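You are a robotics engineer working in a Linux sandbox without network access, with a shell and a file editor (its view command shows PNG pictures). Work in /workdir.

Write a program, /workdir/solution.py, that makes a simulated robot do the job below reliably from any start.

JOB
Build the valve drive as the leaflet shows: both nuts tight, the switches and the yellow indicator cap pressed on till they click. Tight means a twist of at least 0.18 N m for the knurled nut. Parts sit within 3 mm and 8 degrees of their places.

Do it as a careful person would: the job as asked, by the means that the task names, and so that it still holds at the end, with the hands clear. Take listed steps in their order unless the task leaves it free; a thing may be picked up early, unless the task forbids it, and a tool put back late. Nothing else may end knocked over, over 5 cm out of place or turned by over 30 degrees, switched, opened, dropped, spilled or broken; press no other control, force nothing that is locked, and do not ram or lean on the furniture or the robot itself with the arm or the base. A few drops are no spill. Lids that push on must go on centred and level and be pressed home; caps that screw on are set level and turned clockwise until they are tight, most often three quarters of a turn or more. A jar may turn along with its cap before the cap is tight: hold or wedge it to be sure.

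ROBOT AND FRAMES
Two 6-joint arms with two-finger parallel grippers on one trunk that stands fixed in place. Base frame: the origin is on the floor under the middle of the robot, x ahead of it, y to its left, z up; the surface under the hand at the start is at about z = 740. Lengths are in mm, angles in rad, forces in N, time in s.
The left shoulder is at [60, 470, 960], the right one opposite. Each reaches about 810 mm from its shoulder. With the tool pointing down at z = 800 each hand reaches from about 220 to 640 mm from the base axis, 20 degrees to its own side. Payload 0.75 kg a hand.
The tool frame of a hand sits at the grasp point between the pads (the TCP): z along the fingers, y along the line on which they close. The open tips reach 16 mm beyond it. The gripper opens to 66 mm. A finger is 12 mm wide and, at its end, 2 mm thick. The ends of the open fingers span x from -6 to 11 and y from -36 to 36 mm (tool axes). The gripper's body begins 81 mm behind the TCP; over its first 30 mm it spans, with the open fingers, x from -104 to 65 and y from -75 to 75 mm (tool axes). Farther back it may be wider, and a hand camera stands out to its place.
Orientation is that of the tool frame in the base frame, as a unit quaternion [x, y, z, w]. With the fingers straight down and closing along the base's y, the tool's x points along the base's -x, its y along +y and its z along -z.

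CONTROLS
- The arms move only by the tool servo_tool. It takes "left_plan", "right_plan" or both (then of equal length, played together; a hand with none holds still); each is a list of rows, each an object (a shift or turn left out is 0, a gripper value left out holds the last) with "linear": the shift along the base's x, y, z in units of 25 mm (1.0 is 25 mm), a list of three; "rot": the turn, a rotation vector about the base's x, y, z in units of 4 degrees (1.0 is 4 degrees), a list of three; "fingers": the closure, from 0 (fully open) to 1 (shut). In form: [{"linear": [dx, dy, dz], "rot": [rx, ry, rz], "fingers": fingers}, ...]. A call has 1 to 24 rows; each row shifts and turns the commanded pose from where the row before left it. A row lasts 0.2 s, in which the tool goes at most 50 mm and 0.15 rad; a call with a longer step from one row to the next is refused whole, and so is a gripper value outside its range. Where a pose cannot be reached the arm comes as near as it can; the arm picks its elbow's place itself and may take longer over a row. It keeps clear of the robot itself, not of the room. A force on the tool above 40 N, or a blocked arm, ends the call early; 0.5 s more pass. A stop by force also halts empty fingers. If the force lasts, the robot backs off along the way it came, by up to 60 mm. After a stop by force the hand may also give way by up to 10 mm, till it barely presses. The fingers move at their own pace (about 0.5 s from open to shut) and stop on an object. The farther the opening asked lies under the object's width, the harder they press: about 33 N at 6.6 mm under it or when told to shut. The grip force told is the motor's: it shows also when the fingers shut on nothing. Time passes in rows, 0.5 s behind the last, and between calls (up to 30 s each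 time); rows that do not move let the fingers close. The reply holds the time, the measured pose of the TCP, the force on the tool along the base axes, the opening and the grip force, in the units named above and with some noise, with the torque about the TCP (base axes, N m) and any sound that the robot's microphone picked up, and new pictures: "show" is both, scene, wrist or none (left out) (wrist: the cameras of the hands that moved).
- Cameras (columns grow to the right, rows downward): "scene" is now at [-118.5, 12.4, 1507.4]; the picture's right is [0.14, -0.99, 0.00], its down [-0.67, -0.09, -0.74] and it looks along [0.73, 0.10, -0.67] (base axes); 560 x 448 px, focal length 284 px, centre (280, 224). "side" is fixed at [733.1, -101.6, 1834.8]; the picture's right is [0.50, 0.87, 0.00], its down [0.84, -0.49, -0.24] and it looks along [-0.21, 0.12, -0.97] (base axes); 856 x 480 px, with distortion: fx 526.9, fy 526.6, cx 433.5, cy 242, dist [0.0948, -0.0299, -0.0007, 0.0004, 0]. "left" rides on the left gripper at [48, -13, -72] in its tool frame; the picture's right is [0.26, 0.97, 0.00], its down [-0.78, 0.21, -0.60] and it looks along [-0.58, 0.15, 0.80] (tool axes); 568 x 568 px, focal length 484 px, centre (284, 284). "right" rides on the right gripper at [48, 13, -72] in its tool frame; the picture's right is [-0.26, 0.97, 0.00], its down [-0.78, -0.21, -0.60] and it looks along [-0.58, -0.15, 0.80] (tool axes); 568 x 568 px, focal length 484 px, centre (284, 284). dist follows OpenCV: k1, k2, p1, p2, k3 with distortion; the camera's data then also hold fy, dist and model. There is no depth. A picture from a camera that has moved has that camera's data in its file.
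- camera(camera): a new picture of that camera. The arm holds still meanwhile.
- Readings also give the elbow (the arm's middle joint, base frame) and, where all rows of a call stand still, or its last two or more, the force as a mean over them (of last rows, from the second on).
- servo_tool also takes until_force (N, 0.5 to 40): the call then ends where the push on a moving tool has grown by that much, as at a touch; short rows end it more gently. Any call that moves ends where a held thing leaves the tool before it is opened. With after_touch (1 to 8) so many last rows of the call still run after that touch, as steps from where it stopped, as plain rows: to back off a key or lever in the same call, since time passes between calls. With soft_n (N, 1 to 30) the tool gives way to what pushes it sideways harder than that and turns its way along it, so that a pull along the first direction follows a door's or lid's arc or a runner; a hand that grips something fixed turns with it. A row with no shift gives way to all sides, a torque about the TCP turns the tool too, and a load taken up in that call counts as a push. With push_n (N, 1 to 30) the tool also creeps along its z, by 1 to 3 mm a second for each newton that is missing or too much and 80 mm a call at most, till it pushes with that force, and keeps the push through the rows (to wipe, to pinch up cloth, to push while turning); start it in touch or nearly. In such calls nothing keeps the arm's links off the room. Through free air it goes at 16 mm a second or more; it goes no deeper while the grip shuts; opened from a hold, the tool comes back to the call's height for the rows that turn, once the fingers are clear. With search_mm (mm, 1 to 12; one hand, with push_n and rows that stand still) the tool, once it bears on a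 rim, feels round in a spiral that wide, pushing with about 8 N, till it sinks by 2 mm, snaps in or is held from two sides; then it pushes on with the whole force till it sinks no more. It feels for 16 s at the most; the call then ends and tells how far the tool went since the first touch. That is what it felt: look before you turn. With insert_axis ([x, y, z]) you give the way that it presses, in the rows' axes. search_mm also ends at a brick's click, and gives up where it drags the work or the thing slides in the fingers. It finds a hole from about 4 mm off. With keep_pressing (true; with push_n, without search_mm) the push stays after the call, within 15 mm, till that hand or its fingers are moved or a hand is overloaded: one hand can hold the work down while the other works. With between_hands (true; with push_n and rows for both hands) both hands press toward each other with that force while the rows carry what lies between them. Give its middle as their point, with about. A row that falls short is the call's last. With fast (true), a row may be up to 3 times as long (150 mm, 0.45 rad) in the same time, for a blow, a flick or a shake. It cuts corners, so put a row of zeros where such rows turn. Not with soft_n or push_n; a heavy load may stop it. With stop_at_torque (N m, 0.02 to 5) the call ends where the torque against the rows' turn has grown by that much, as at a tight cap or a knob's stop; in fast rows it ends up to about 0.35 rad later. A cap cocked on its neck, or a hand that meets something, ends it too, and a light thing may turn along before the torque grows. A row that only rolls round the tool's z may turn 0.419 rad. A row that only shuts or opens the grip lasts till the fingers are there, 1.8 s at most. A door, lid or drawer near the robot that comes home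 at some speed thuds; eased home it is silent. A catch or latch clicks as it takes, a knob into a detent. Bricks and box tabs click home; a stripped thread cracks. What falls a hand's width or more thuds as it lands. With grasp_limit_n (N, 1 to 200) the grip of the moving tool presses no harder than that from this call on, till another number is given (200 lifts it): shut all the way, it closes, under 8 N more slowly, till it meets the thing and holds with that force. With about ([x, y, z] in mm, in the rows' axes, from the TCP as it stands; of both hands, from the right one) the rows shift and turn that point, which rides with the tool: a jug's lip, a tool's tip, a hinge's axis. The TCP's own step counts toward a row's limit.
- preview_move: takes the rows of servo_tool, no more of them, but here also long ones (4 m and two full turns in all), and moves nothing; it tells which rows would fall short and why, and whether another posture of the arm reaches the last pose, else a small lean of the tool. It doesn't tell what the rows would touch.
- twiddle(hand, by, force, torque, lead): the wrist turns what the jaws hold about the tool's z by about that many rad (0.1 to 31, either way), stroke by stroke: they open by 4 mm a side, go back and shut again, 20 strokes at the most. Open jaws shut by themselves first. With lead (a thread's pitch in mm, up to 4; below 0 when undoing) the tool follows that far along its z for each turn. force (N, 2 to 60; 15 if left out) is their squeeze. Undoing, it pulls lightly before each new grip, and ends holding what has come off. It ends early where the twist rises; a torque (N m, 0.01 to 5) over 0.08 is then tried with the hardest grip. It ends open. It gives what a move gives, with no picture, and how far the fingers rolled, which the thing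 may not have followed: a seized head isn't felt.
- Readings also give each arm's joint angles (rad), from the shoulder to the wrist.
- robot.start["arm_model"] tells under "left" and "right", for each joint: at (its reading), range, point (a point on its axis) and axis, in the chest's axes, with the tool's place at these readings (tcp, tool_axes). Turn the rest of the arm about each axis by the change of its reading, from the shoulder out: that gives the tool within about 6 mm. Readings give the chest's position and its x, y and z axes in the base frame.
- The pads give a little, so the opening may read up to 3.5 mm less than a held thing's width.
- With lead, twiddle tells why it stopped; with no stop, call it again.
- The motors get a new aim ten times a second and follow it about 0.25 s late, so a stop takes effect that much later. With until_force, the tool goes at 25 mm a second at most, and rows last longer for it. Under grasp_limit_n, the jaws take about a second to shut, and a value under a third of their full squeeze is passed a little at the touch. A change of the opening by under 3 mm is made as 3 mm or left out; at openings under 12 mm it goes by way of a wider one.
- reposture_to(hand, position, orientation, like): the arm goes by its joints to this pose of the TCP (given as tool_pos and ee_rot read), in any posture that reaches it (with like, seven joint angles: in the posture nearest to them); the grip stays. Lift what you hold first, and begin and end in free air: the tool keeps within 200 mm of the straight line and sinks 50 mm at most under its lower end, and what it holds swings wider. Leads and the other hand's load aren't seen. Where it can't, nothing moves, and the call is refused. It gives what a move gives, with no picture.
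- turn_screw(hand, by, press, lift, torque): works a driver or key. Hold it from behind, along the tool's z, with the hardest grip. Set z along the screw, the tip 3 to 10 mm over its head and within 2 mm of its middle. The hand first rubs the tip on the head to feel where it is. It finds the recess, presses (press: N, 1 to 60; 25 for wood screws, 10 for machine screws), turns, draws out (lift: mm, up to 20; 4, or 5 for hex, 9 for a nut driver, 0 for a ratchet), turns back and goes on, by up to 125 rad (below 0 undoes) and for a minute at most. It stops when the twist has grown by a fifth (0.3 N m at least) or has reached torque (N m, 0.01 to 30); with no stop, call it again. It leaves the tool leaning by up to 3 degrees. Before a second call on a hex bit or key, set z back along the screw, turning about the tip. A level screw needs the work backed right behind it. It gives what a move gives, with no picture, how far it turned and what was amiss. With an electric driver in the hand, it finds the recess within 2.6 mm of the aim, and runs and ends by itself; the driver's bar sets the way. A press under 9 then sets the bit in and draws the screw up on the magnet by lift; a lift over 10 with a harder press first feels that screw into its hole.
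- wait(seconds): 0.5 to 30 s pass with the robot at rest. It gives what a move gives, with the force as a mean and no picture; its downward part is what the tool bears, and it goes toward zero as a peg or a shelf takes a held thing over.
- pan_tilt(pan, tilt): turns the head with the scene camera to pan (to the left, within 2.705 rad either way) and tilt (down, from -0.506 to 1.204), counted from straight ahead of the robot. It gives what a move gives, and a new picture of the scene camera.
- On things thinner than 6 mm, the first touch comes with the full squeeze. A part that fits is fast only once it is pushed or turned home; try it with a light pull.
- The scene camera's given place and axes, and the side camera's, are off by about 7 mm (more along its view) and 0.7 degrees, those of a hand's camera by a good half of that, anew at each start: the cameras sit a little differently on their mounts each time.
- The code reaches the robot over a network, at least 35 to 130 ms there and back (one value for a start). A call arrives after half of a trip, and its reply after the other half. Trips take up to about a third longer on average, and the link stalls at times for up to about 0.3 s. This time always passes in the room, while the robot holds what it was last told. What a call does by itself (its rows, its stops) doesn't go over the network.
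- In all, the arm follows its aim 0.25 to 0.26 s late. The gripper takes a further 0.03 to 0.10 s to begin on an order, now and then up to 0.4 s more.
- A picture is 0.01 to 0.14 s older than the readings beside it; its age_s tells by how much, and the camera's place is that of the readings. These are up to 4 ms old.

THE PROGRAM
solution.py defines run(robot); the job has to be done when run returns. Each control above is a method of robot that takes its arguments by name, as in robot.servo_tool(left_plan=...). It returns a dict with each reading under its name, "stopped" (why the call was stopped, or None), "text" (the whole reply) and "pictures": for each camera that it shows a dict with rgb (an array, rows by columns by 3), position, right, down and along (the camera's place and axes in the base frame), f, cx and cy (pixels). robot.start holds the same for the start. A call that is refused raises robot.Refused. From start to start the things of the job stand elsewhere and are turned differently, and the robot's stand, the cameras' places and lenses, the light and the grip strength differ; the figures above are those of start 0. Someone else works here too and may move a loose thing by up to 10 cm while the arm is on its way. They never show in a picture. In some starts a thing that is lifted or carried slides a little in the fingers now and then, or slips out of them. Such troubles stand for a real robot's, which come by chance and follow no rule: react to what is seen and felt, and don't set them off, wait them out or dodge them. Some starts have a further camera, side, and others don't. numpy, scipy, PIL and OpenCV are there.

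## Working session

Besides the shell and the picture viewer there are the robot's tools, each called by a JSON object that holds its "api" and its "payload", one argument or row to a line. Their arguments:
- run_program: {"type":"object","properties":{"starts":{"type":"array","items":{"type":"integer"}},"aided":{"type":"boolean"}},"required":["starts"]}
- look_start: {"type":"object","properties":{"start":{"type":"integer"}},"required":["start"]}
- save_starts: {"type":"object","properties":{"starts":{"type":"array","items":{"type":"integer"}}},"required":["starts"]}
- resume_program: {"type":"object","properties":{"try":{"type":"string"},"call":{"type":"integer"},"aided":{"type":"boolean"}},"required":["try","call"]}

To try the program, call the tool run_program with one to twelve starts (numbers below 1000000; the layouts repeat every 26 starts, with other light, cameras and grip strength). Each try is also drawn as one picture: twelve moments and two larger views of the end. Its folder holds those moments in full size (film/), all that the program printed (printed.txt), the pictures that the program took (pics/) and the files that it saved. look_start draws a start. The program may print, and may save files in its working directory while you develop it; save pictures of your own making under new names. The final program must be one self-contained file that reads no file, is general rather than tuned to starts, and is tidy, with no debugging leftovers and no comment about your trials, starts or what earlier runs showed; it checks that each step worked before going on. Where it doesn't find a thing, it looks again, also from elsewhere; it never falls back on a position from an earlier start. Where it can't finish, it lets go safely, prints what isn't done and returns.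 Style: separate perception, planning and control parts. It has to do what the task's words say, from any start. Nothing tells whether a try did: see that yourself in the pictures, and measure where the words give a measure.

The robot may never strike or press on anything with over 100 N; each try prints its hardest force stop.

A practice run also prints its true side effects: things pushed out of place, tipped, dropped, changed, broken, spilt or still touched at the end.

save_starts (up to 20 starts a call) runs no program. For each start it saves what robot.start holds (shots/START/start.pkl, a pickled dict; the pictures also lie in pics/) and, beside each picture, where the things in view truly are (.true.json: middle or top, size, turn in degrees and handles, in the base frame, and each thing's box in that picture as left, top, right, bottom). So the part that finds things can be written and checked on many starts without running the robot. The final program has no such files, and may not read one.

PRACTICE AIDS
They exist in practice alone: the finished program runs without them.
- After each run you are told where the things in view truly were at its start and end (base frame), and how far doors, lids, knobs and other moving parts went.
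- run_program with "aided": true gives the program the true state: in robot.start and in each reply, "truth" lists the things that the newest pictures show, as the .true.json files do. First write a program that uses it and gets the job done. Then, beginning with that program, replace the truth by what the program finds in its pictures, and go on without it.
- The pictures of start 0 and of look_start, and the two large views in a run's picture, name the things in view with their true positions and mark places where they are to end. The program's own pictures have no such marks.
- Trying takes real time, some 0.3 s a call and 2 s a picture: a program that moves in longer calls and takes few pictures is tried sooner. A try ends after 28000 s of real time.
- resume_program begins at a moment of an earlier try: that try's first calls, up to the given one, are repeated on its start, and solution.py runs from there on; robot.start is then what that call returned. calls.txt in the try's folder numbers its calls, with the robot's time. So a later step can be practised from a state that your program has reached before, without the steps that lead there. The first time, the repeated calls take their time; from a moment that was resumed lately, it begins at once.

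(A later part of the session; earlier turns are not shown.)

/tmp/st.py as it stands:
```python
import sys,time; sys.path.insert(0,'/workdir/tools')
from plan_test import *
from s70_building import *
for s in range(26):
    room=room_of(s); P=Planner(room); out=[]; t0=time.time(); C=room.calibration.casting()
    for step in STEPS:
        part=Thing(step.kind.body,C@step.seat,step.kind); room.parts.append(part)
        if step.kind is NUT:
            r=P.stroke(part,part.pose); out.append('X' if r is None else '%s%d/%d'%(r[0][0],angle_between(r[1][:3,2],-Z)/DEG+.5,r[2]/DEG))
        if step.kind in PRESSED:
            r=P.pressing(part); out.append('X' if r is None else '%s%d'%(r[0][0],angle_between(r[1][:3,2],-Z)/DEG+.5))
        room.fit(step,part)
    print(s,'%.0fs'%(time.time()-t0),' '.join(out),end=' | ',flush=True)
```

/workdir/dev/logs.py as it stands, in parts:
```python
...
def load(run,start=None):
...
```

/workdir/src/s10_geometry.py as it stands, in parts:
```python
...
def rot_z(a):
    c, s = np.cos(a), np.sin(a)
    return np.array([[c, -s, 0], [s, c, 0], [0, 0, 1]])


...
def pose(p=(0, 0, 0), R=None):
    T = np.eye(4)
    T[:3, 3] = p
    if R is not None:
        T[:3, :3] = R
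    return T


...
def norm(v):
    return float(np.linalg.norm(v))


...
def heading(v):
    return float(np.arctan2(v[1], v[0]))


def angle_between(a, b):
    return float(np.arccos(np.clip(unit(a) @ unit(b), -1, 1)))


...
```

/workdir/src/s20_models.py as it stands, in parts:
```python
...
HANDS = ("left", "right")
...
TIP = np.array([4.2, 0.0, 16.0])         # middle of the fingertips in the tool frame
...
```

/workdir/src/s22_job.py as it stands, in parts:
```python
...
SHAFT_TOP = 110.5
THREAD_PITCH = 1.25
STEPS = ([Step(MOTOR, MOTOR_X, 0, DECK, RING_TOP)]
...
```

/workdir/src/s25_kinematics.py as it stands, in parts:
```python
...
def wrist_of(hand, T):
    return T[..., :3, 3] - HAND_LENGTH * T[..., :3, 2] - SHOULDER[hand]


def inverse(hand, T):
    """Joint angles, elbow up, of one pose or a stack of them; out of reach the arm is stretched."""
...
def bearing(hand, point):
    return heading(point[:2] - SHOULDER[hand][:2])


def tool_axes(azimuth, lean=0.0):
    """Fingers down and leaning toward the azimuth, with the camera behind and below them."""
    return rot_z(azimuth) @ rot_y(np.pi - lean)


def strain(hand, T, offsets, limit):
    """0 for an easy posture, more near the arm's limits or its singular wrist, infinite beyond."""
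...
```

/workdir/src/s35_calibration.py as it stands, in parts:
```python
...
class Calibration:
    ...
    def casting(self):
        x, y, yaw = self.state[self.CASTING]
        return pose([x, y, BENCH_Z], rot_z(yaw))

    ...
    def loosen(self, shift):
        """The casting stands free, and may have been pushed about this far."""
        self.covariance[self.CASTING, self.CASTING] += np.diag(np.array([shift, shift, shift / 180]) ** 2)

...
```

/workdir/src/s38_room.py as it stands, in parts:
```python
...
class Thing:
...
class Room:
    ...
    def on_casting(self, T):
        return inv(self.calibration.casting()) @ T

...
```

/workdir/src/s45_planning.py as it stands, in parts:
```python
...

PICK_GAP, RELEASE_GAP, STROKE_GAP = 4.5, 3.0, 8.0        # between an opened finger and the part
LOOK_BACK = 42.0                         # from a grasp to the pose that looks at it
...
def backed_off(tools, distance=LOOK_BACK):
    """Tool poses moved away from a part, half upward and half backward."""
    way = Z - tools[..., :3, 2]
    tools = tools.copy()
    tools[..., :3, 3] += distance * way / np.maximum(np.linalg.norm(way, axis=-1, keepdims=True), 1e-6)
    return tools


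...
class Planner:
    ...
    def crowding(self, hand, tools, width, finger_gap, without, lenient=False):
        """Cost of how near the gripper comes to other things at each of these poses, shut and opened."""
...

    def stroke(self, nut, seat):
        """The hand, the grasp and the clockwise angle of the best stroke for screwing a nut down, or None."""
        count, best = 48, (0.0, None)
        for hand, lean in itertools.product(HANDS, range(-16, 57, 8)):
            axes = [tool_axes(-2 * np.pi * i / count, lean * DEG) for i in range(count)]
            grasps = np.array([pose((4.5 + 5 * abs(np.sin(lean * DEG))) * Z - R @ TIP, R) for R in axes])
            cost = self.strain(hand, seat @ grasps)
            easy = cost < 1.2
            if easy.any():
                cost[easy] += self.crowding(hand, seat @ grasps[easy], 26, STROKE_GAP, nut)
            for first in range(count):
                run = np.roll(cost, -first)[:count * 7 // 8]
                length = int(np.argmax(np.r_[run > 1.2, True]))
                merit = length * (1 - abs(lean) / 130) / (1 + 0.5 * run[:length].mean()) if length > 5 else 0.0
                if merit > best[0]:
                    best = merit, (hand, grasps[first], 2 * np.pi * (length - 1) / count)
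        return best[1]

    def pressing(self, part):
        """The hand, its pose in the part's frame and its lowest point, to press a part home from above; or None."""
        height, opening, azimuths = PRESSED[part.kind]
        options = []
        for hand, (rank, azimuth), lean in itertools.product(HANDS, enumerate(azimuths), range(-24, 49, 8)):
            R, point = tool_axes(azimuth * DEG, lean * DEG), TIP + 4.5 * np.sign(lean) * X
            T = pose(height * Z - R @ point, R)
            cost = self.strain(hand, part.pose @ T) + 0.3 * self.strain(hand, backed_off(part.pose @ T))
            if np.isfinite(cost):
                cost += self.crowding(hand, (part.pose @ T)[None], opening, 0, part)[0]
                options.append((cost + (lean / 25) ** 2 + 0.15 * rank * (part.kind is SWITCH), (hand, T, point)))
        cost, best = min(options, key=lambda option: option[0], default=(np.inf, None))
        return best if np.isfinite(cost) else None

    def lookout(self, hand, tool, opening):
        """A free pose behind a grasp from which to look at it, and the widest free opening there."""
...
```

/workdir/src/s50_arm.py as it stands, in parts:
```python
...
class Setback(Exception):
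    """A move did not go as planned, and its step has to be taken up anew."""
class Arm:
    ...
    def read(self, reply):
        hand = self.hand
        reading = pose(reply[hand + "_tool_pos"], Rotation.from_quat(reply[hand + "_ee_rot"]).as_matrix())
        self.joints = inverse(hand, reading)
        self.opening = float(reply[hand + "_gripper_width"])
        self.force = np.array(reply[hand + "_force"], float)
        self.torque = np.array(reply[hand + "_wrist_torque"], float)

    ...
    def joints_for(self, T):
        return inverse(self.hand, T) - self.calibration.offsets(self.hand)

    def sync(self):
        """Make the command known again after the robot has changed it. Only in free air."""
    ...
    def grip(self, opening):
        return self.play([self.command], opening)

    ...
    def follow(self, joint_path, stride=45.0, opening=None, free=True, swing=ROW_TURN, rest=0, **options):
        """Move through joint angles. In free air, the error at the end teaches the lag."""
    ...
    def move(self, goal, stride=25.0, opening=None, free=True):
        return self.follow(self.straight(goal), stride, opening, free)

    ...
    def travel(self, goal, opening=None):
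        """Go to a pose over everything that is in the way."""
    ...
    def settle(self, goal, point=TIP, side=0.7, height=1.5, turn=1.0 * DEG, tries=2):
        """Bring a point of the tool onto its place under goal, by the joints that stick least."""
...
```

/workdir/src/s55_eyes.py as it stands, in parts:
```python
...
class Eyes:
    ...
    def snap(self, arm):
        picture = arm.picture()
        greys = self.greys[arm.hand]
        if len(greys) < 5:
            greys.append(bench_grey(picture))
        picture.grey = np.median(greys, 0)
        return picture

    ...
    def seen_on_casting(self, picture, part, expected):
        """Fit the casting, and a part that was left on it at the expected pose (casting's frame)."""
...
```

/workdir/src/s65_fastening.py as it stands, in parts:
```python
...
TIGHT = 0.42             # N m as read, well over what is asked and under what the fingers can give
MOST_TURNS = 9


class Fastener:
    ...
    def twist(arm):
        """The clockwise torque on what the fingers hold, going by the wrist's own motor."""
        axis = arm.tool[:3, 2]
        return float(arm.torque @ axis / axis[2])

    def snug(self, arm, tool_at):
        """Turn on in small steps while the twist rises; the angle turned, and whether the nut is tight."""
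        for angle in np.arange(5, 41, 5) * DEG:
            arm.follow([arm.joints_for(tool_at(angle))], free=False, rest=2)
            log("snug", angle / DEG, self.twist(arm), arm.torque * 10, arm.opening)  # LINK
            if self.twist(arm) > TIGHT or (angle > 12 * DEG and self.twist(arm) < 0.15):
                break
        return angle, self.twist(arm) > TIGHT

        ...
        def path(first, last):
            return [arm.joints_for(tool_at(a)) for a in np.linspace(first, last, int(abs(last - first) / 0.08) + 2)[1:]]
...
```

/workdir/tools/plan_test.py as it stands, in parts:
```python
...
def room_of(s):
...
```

```bash
cd /workdir; cat > /tmp/st2.py <<'EOF'
import sys,time; sys.path.insert(0,'/workdir/tools')
from plan_test import *
from s70_building import *
for s in (0,4,17,18,22):
    room=room_of(s); P=Planner(room); C=room.calibration.casting()
    for step in STEPS[:9]:
        part=Thing(step.kind.body,C@step.seat,step.kind); room.parts.append(part); room.fit(step,part)
    seat=C@STEPS[9].seat; p=seat[:3,3]; hand=min(HANDS,key=lambda h:norm(p-SHOULDER[h]))
    print(s,p.round(),'yaw %.0f'%(heading(C[:3,0])/DEG),hand,'dist %.0f'%norm((p-SHOULDER[hand])[:2]),'bearing %.0f'%(bearing(hand,p)/DEG))
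    for lean in (40,48,56,64,72,80):
        row=''
        for da in range(-70,71,7):
            R=tool_axes(bearing(hand,p)+da*DEG,lean*DEG); T=pose(p+(4.5+5*np.sin(lean*DEG))*Z-R@TIP,R); q=inverse(hand,T); r=norm(wrist_of(hand,T))
            c=P.crowding(hand,T[None],26,8,None)[0]; st=P.strain(hand,T)
            row+='R' if r>604 else 'r' if r>598 else 'C' if c>1.2 else 'w' if q[4]<.25 else '4' if abs(q[3])>1.8 else '1' if q[1]>1.19 else 's' if st>1.2 else '.'
        print('  ',lean,row)
EOF
python /tmp/st2.py; python - <<'EOF'
import pickle
s=pickle.load(open('/workdir/shots/0/start.pkl','rb'))
print([j['range'] for j in s['arm_model']['left']['joints']] if 'joints' in s['arm_model']['left'] else s['arm_model']['left'].keys())
EOF
```

```text
0 [571.  26. 821.] yaw 9 left dist 677 bearing -41
   40 RRRs.....CCC.....sRRR
   48 RRr......CCCCCC...rRR
   56 RR1.....sCCCCCCCCCCRR
   64 RR1....44CCCCCCCCCCRR
   72 RR1...444CCCCCCCCCCRR
   80 RR1s.4444CCCCCCCCCCRR
4 [633.  12. 821.] yaw 14 left dist 734 bearing -39
   40 RRRRRRRRRrrrRRRRRRRRR
   48 RRRRRRr..CCCCCrRRRRRR
   56 RRRRR1...CCCCCCCRRRRR
   64 RRRRRs..sCCCCCCCRRRRR
   72 RRRRr1.44CCCCCCCrRRRR
   80 RRRRr14444CCCCCCrRRRR
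17 [591. -11. 821.] yaw -13 right dist 702 bearing 41
   40 RRRRR....CC.....RRRRR
   48 RRRR..CCCCCC.....RRRR
   56 RRRrCCCCCCCw.....rRRR
   64 RRRCCCCCCCCC4....1RRR
   72 RRRCCCCCCCC4444..1RRR
   80 RRRCCCCCCCC44444s1RRR
18 [670.  34. 821.] yaw 14 left dist 750 bearing -36
   40 RRRRRRRRRRRRRRRRRRRRR
   48 RRRRRRRRrCCCrRRRRRRRR
   56 RRRRRRr..CCCCCrRRRRRR
   64 RRRRRrs..CCCCCCrRRRRR
   72 RRRRR11.4CCCCCCCRRRRR
   80 RRRRRCC44CCCCCCCRRRRR
22 [606. -16. 821.] yaw 20 right dist 710 bearing 40
   40 RRRRRR........CRRRRRR
   48 RRRRr......CCCCCrRRRR
   56 RRRRCCCCCCCCCCCC.RRRR
   64 RRRrCCCCCCCCCCCCCrRRR
   72 RRRrCCCCCCCCCCCC.rRRR
   80 RRRrCCCCCCCCCCCC1rRRR
dict_keys(['at', 'range', 'point', 'axis', 'slides', 'tcp', 'tool_axes'])
```

```bash
cd /workdir; cat > /tmp/st2.py <<'EOF'
import sys,time; sys.path.insert(0,'/workdir/tools')
from plan_test import *
from s70_building import *
for s in (0,4,5,14,17,18,22,7):
    room=room_of(s); P=Planner(room); C=room.calibration.casting()
    for step in STEPS[:8]:
        part=Thing(step.kind.body,C@step.seat,step.kind); room.parts.append(part); room.fit(step,part)
    seat=C@STEPS[8 if s==7 else 9].seat; p=seat[:3,3]; out=[]
    for gapf,h,R_ in ((8,4.5,598),(4.5,4.5,598),(4.5,7,598),(2.5,7,598),(4.5,7,590)):
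        best=(0,)
        for hand in HANDS:
          for lean in range(24,73,4):
            T=np.array([pose(p+(h+5*np.sin(lean*DEG))*Z-R@TIP,R) for R in [tool_axes(bearing(hand,p)+da*DEG,lean*DEG) for da in range(-90,91,3)]])
            ok=np.isfinite(P.strain(hand,T))&(np.linalg.norm(wrist_of(hand,T),axis=1)<R_)
            if ok.any(): ok[ok]=P.crowding(hand,T[ok],25,gapf,None)<2.2
            n=max(len(x) for x in ''.join('1' if o else ' ' for o in ok).split(' '))
            if (n-1)*3>best[0]: best=((n-1)*3,hand[0],lean)
        out.append(best)
    print(s,out)
EOF
python /tmp/st2.py;python - <<'EOF'
import pickle
s=pickle.load(open('/workdir/shots/0/start.pkl','rb'))
print(s['arm_model']['left']['range'])
EOF
```

```text
0 [(60, 'l', 28), (60, 'l', 28), (78, 'l', 32), (90, 'l', 36), (66, 'l', 32)]
4 [(24, 'l', 56), (27, 'l', 52), (30, 'l', 52), (30, 'l', 52), (27, 'l', 52)]
5 [(51, 'l', 40), (48, 'l', 40), (51, 'l', 44), (60, 'l', 36), (48, 'l', 44)]
14 [(42, 'l', 40), (42, 'l', 40), (45, 'l', 44), (45, 'l', 44), (39, 'l', 44)]
17 [(36, 'l', 40), (42, 'r', 48), (42, 'r', 48), (54, 'r', 36), (39, 'r', 48)]
18 [(15, 'l', 60), (18, 'l', 56), (18, 'l', 52), (24, 'l', 56), (15, 'l', 56)]
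22 [(51, 'r', 40), (51, 'r', 40), (51, 'r', 44), (51, 'r', 44), (48, 'r', 44)]
7 [(84, 'r', 48), (84, 'r', 48), (84, 'r', 48), (84, 'r', 48), (78, 'r', 48)]
[[-3.05433, 3.05433], [-1.81514, 1.22173], [0.0, 0.0], [0.03491, 3.10669], [-3.05433, 3.05433], [-1.8326, 2.19911], [-3.05433, 3.05433]]
```

```bash
cd /workdir; python - <<'EOF'
def sub(f,a,b,cnt=1):
    s=open(f).read(); assert a in s,(f,a); open(f,'w').write(s.replace(a,b,cnt))
f='src/s45_planning.py'
s=open(f).read(); i=s.index('    def stroke('); j=s.index('    def pressing(')
s=s[:i]+'''    def stroke(self, nut, place):
        """The hand, the grasp and the clockwise angle of the best stroke for screwing a nut down, or None."""
        count, best = 120, (0.0, None)
        for hand, lean in itertools.product(HANDS, range(0, 69, 4)):
            R = tool_axes(0, lean * DEG)
            grasp = pose((4.5 + 7.5 * np.sin(lean * DEG)) * Z - R @ TIP, R)
            grasps = np.array([pose(R=rot_z(-2 * np.pi * i / count)) for i in range(count)]) @ grasp
            cost = self.strain(hand, place @ grasps)
            easy = cost < 2.2
            if easy.sum() * (1 - lean / 130) <= best[0]:
                continue
            cost[easy] += self.crowding(hand, place @ grasps[easy], NUT_WIDTH, STROKE_GAP, nut)
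            for first in np.flatnonzero(cost < 2.6):
                run = np.roll(cost, -first)[:count * 5 // 6]
                length = int(np.argmax(np.r_[run > 2.6, True]))
                merit = (length - 1) * (1 - lean / 130) / (1 + 0.3 * run[:length].mean())
                if length > 4 and merit > best[0]:
                    best = merit, (hand, grasps[first], 2 * np.pi * (length - 1) / count)
        return best[1]

'''+s[j:]
s=s.replace('4.5, 3.0, 8.0','4.5, 3.0, 5.0')
open(f,'w').write(s)
sub('src/s22_job.py','THREAD_PITCH = 1.25','THREAD_PITCH, NUT_WIDTH = 1.25, 24.5')
f='src/s65_fastening.py'
s=open(f).read(); i=s.index('    def snug(')
s=s[:i]+'''    def snug(self, arm, tool_at, span):
        """Turn on in small steps while the twist rises; the angle turned, and whether the nut is tight."""
        for angle in np.arange(4 * DEG, min(span, 40 * DEG) + DEG, 4 * DEG):
            arm.follow([arm.joints_for(tool_at(angle))], free=False, rest=2)
            log("snug", angle / DEG, self.twist(arm), arm.torque * 10, arm.opening)  # LINK
            if self.twist(arm) > TIGHT or (angle > 10 * DEG and self.twist(arm) < 0.15):
                break
        return angle, self.twist(arm) > TIGHT

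    def tighten(self, step, nut):
        """Screw a nut down till it is tight, planning the strokes anew as it sinks."""
        nut.fast = False
        for _ in range(5):
            if not nut.fast:
                self.screw(step, nut, 4 * np.pi)
        if not nut.fast:
            raise Setback("the nut does not come tight")

    def screw(self, step, nut, most):
        """Turn a nut clockwise stroke by stroke, till it is tight or has gone round by this angle."""
        low, high = step.seat[2, 3], step.rest[2, 3]
        height = np.clip(self.room.on_casting(nut.pose)[2, 3], low, high)

        def nut_at(angle):
            return pose([*step.seat[:2, 3], max(height - THREAD_PITCH * angle / (2 * np.pi), low)], rot_z(-angle))

        def tool_at(angle):
            return self.calibration.casting() @ nut_at(angle) @ grasp

        def path(first, last):
            return [arm.joints_for(tool_at(a)) for a in np.linspace(first, last, int(abs(last - first) / 0.07) + 2)[1:]]
        plan = self.planner.stroke(nut, self.calibration.casting() @ pose(nut_at(most)[:3, 3]))
        if plan is None:
            raise Setback("the nut cannot be turned")
        hand, grasp, span = plan
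        log("stroke", hand, span / DEG, angle_between(grasp[:3, 2], -Z) / DEG)  # LINK
        arm, opening = self.eyes.use(hand), NUT_WIDTH + 2 * STROKE_GAP
        arm.travel(*self.planner.lookout(hand, tool_at(0), opening))
        total, unseen, resisting = 0.0, np.inf, False
        while total < most and not nut.fast:
            if unseen > 2.5:
                if not self.eyes.seen_on_casting(self.eyes.snap(arm), nut, pose(nut_at(0)[:3, 3])):
                    raise Setback("the nut is not seen on its post")
                height, unseen = np.clip(self.room.on_casting(nut.pose)[2, 3], low, high), 0.0
            if total == 0:
                arm.move(backed_off(tool_at(0), 25), opening=opening)
                arm.move(tool_at(0), 12)
            arm.settle(tool_at(0), side=1.3, height=1.5, turn=2 * DEG)
            arm.grip(0)
            if abs(arm.opening - NUT_WIDTH) > 3.5:
                raise Setback("the fingers did not close on the nut")
            angle, nut.fast = self.snug(arm, tool_at, span) if resisting or height < low + 0.3 else (0.0, False)
            if not nut.fast and angle < span - DEG:
                arm.follow(path(angle, span), 25, free=False, stop_at_torque=0.25)
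                short = heading(self.room.on_casting(arm.tool)[:3, 1]) - heading((nut_at(span) @ grasp)[:3, 1])
                angle = span - max((short + 0.2) % (2 * np.pi) - 0.2, 0) * bool(arm.stopped)
                log("turned", angle / DEG, height - low, self.twist(arm), arm.force, gap(arm.tool, tool_at(angle)) * [1, 1, 1, 57, 57, 57], (arm.stopped or "")[:70])  # LINK
            resisting = bool(arm.stopped) or self.twist(arm) > 0.2
            arm.grip(opening)
            self.calibration.loosen(0.5)
            if not nut.fast:
                arm.sync()
                height, total, unseen = nut_at(angle)[2, 3], total + max(angle, 0.25), unseen + max(angle, 0.6)
                arm.follow(path(angle, 0), swing=0.35 if span > np.pi else ROW_TURN)
        nut.pose = self.calibration.casting() @ (step.seat if nut.fast else nut_at(0))
        arm.move(backed_off(arm.tool), 14)
'''
s=s.replace('MOST_TURNS = 9\n','')
open(f,'w').write(s)
EOF
sed -i 's/for s in range(26):/for s in (0,1,4,5,7,14,17,18,22,23):/' /tmp/st.py; python /tmp/st.py
```

```text
0 1s r0/297 l32/75 l24 l16 l24 | 1 1s l40/114 l0/297 l0 l8 l0 | 4 1s r0/297 l48/24 r32 l32 l40 | 5 1s l0/297 l40/44 l24 l24 l24 | 7 1s r44/81 r0/297 r24 r16 r8 | 14 0s l0/297 l40/39 l24 l24 l32 | 17 1s l0/297 r44/39 r24 l24 l32 | 18 0s r32/138 l56/14 l40 l40 l40 | 22 1s r0/297 r40/48 r24 l32 r32 | 23 1s l0/297 l20/144 l0 l0 l0 | 
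```

```bash
cd /workdir; ls -la . src dev tools; wc -l src/*.py dev/*.py; cat solution.py; free -m; nproc
```

```text
.:
total 44
drwxr-xr-x  9 agent agent 4096 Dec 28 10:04 .
drwxr-xr-x 22 root  root  4096 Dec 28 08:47 ..
drwxr-xr-x  3 agent agent 4096 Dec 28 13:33 dev
drwxr-xr-x  2 agent agent 4096 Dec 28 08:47 pics
drwxr-xr-x 46 agent agent 4096 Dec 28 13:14 runs
drwxr-xr-x 28 agent agent 4096 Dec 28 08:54 shots
-rw-r--r--  1 agent agent   91 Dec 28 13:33 solution.py
drwxr-xr-x  3 agent agent 4096 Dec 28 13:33 src
drwxr-xr-x  3 agent agent 4096 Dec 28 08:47 start0
drwxr-xr-x  2 agent agent 4096 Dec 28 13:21 tools

dev:
total 48
drwxr-xr-x 3 agent agent 4096 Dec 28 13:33 .
drwxr-xr-x 9 agent agent 4096 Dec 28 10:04 ..
drwxr-xr-x 2 agent agent 4096 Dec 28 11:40 __pycache__
-rw-r--r-- 1 agent agent 1659 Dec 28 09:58 data.py
-rw-r--r-- 1 agent agent 3087 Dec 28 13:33 full.py
-rw-r--r-- 1 agent agent 1621 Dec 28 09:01 kin.py
-rw-r--r-- 1 agent agent 1407 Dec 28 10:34 logs.py
-rw-r--r-- 1 agent agent 2793 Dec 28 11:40 rig.py
-rw-r--r-- 1 agent agent 1229 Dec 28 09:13 simple.py
-rw-r--r-- 1 agent agent  852 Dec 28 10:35 survey_data.py
-rw-r--r-- 1 agent agent 2131 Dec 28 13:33 trial.py
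-rw-r--r-- 1 agent agent 3668 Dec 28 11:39 viz.py

src:
total 164
drwxr-xr-x 3 agent agent  4096 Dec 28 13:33 .
drwxr-xr-x 9 agent agent  4096 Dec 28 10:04 ..
drwxr-xr-x 2 agent agent  4096 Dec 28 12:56 __pycache__
-rw-r--r-- 1 agent agent  8902 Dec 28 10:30 s10_geometry.py
-rw-r--r-- 1 agent agent  8725 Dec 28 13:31 s20_models.py
-rw-r--r-- 1 agent agent  5506 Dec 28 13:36 s22_job.py
-rw-r--r-- 1 agent agent  3867 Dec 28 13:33 s25_kinematics.py
-rw-r--r-- 1 agent agent 13224 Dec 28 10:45 s30_tracking.py
-rw-r--r-- 1 agent agent  3825 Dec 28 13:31 s35_calibration.py
-rw-r--r-- 1 agent agent  4346 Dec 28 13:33 s38_room.py
-rw-r--r-- 1 agent agent  2617 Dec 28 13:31 s40_finding.py
-rw-r--r-- 1 agent agent 11008 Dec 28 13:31 s42_spotting.py
-rw-r--r-- 1 agent agent 15630 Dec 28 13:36 s45_planning.py
-rw-r--r-- 1 agent agent 11901 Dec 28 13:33 s50_arm.py
-rw-r--r-- 1 agent agent 13231 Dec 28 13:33 s55_eyes.py
-rw-r--r-- 1 agent agent  9106 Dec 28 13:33 s60_handling.py
-rw-r--r-- 1 agent agent  6343 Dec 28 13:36 s65_fastening.py
-rw-r--r-- 1 agent agent  4267 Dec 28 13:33 s70_building.py

tools:
total 88
drwxr-xr-x 2 agent agent 4096 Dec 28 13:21 .
drwxr-xr-x 9 agent agent 4096 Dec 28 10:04 ..
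-rw-r--r-- 1 agent agent  610 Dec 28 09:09 an1.py
-rw-r--r-- 1 agent agent 1192 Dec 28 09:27 an_ctl.py
-rw-r--r-- 1 agent agent  990 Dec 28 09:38 an_ctl2.py
-rw-r--r-- 1 agent agent  685 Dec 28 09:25 an_err.py
-rw-r--r-- 1 agent agent 1628 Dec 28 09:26 an_err2.py
-rw-r--r-- 1 agent agent  936 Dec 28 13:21 calls.py
-rw-r--r-- 1 agent agent 3111 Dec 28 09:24 fit_cast.py
-rw-r--r-- 1 agent agent 2011 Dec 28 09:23 fit_fingers.py
-rw-r--r-- 1 agent agent 5566 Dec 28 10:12 fit_parts.py
-rw-r--r-- 1 agent agent 1634 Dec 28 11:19 lagfit.py
-rw-r--r-- 1 agent agent 1057 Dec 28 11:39 lagplot.py
-rw-r--r-- 1 agent agent 1373 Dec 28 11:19 lags.py
-rw-r--r-- 1 agent agent  605 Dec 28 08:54 layouts.py
-rw-r--r-- 1 agent agent  787 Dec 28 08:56 mont.py
-rw-r--r-- 1 agent agent 2138 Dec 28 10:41 plan_test.py
-rw-r--r-- 1 agent agent  994 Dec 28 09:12 reach.py
-rw-r--r-- 1 agent agent 1464 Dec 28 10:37 spot_test.py
-rw-r--r-- 1 agent agent 1173 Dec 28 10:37 spot_view.py
-rw-r--r-- 1 agent agent  830 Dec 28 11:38 stiff.py
   234 src/s10_geometry.py
   198 src/s20_models.py
    99 src/s22_job.py
    76 src/s25_kinematics.py
   264 src/s30_tracking.py
    91 src/s35_calibration.py
    98 src/s38_room.py
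    44 src/s40_finding.py
   206 src/s42_spotting.py
   271 src/s45_planning.py
   239 src/s50_arm.py
   236 src/s55_eyes.py
   173 src/s60_handling.py
   122 src/s65_fastening.py
   103 src/s70_building.py
    28 dev/data.py
    49 dev/full.py
    35 dev/kin.py
    19 dev/logs.py
    46 dev/rig.py
    23 dev/simple.py
    20 dev/survey_data.py
    29 dev/trial.py
    54 dev/viz.py
  2757 total
import sys; sys.path.insert(0,'/workdir/dev')
from full import *
def run(robot): go(robot)
               total        used        free      shared  buff/cache   available
Mem:            3984         268        3803          13          74        3716
Swap:              0           0           0
2
```

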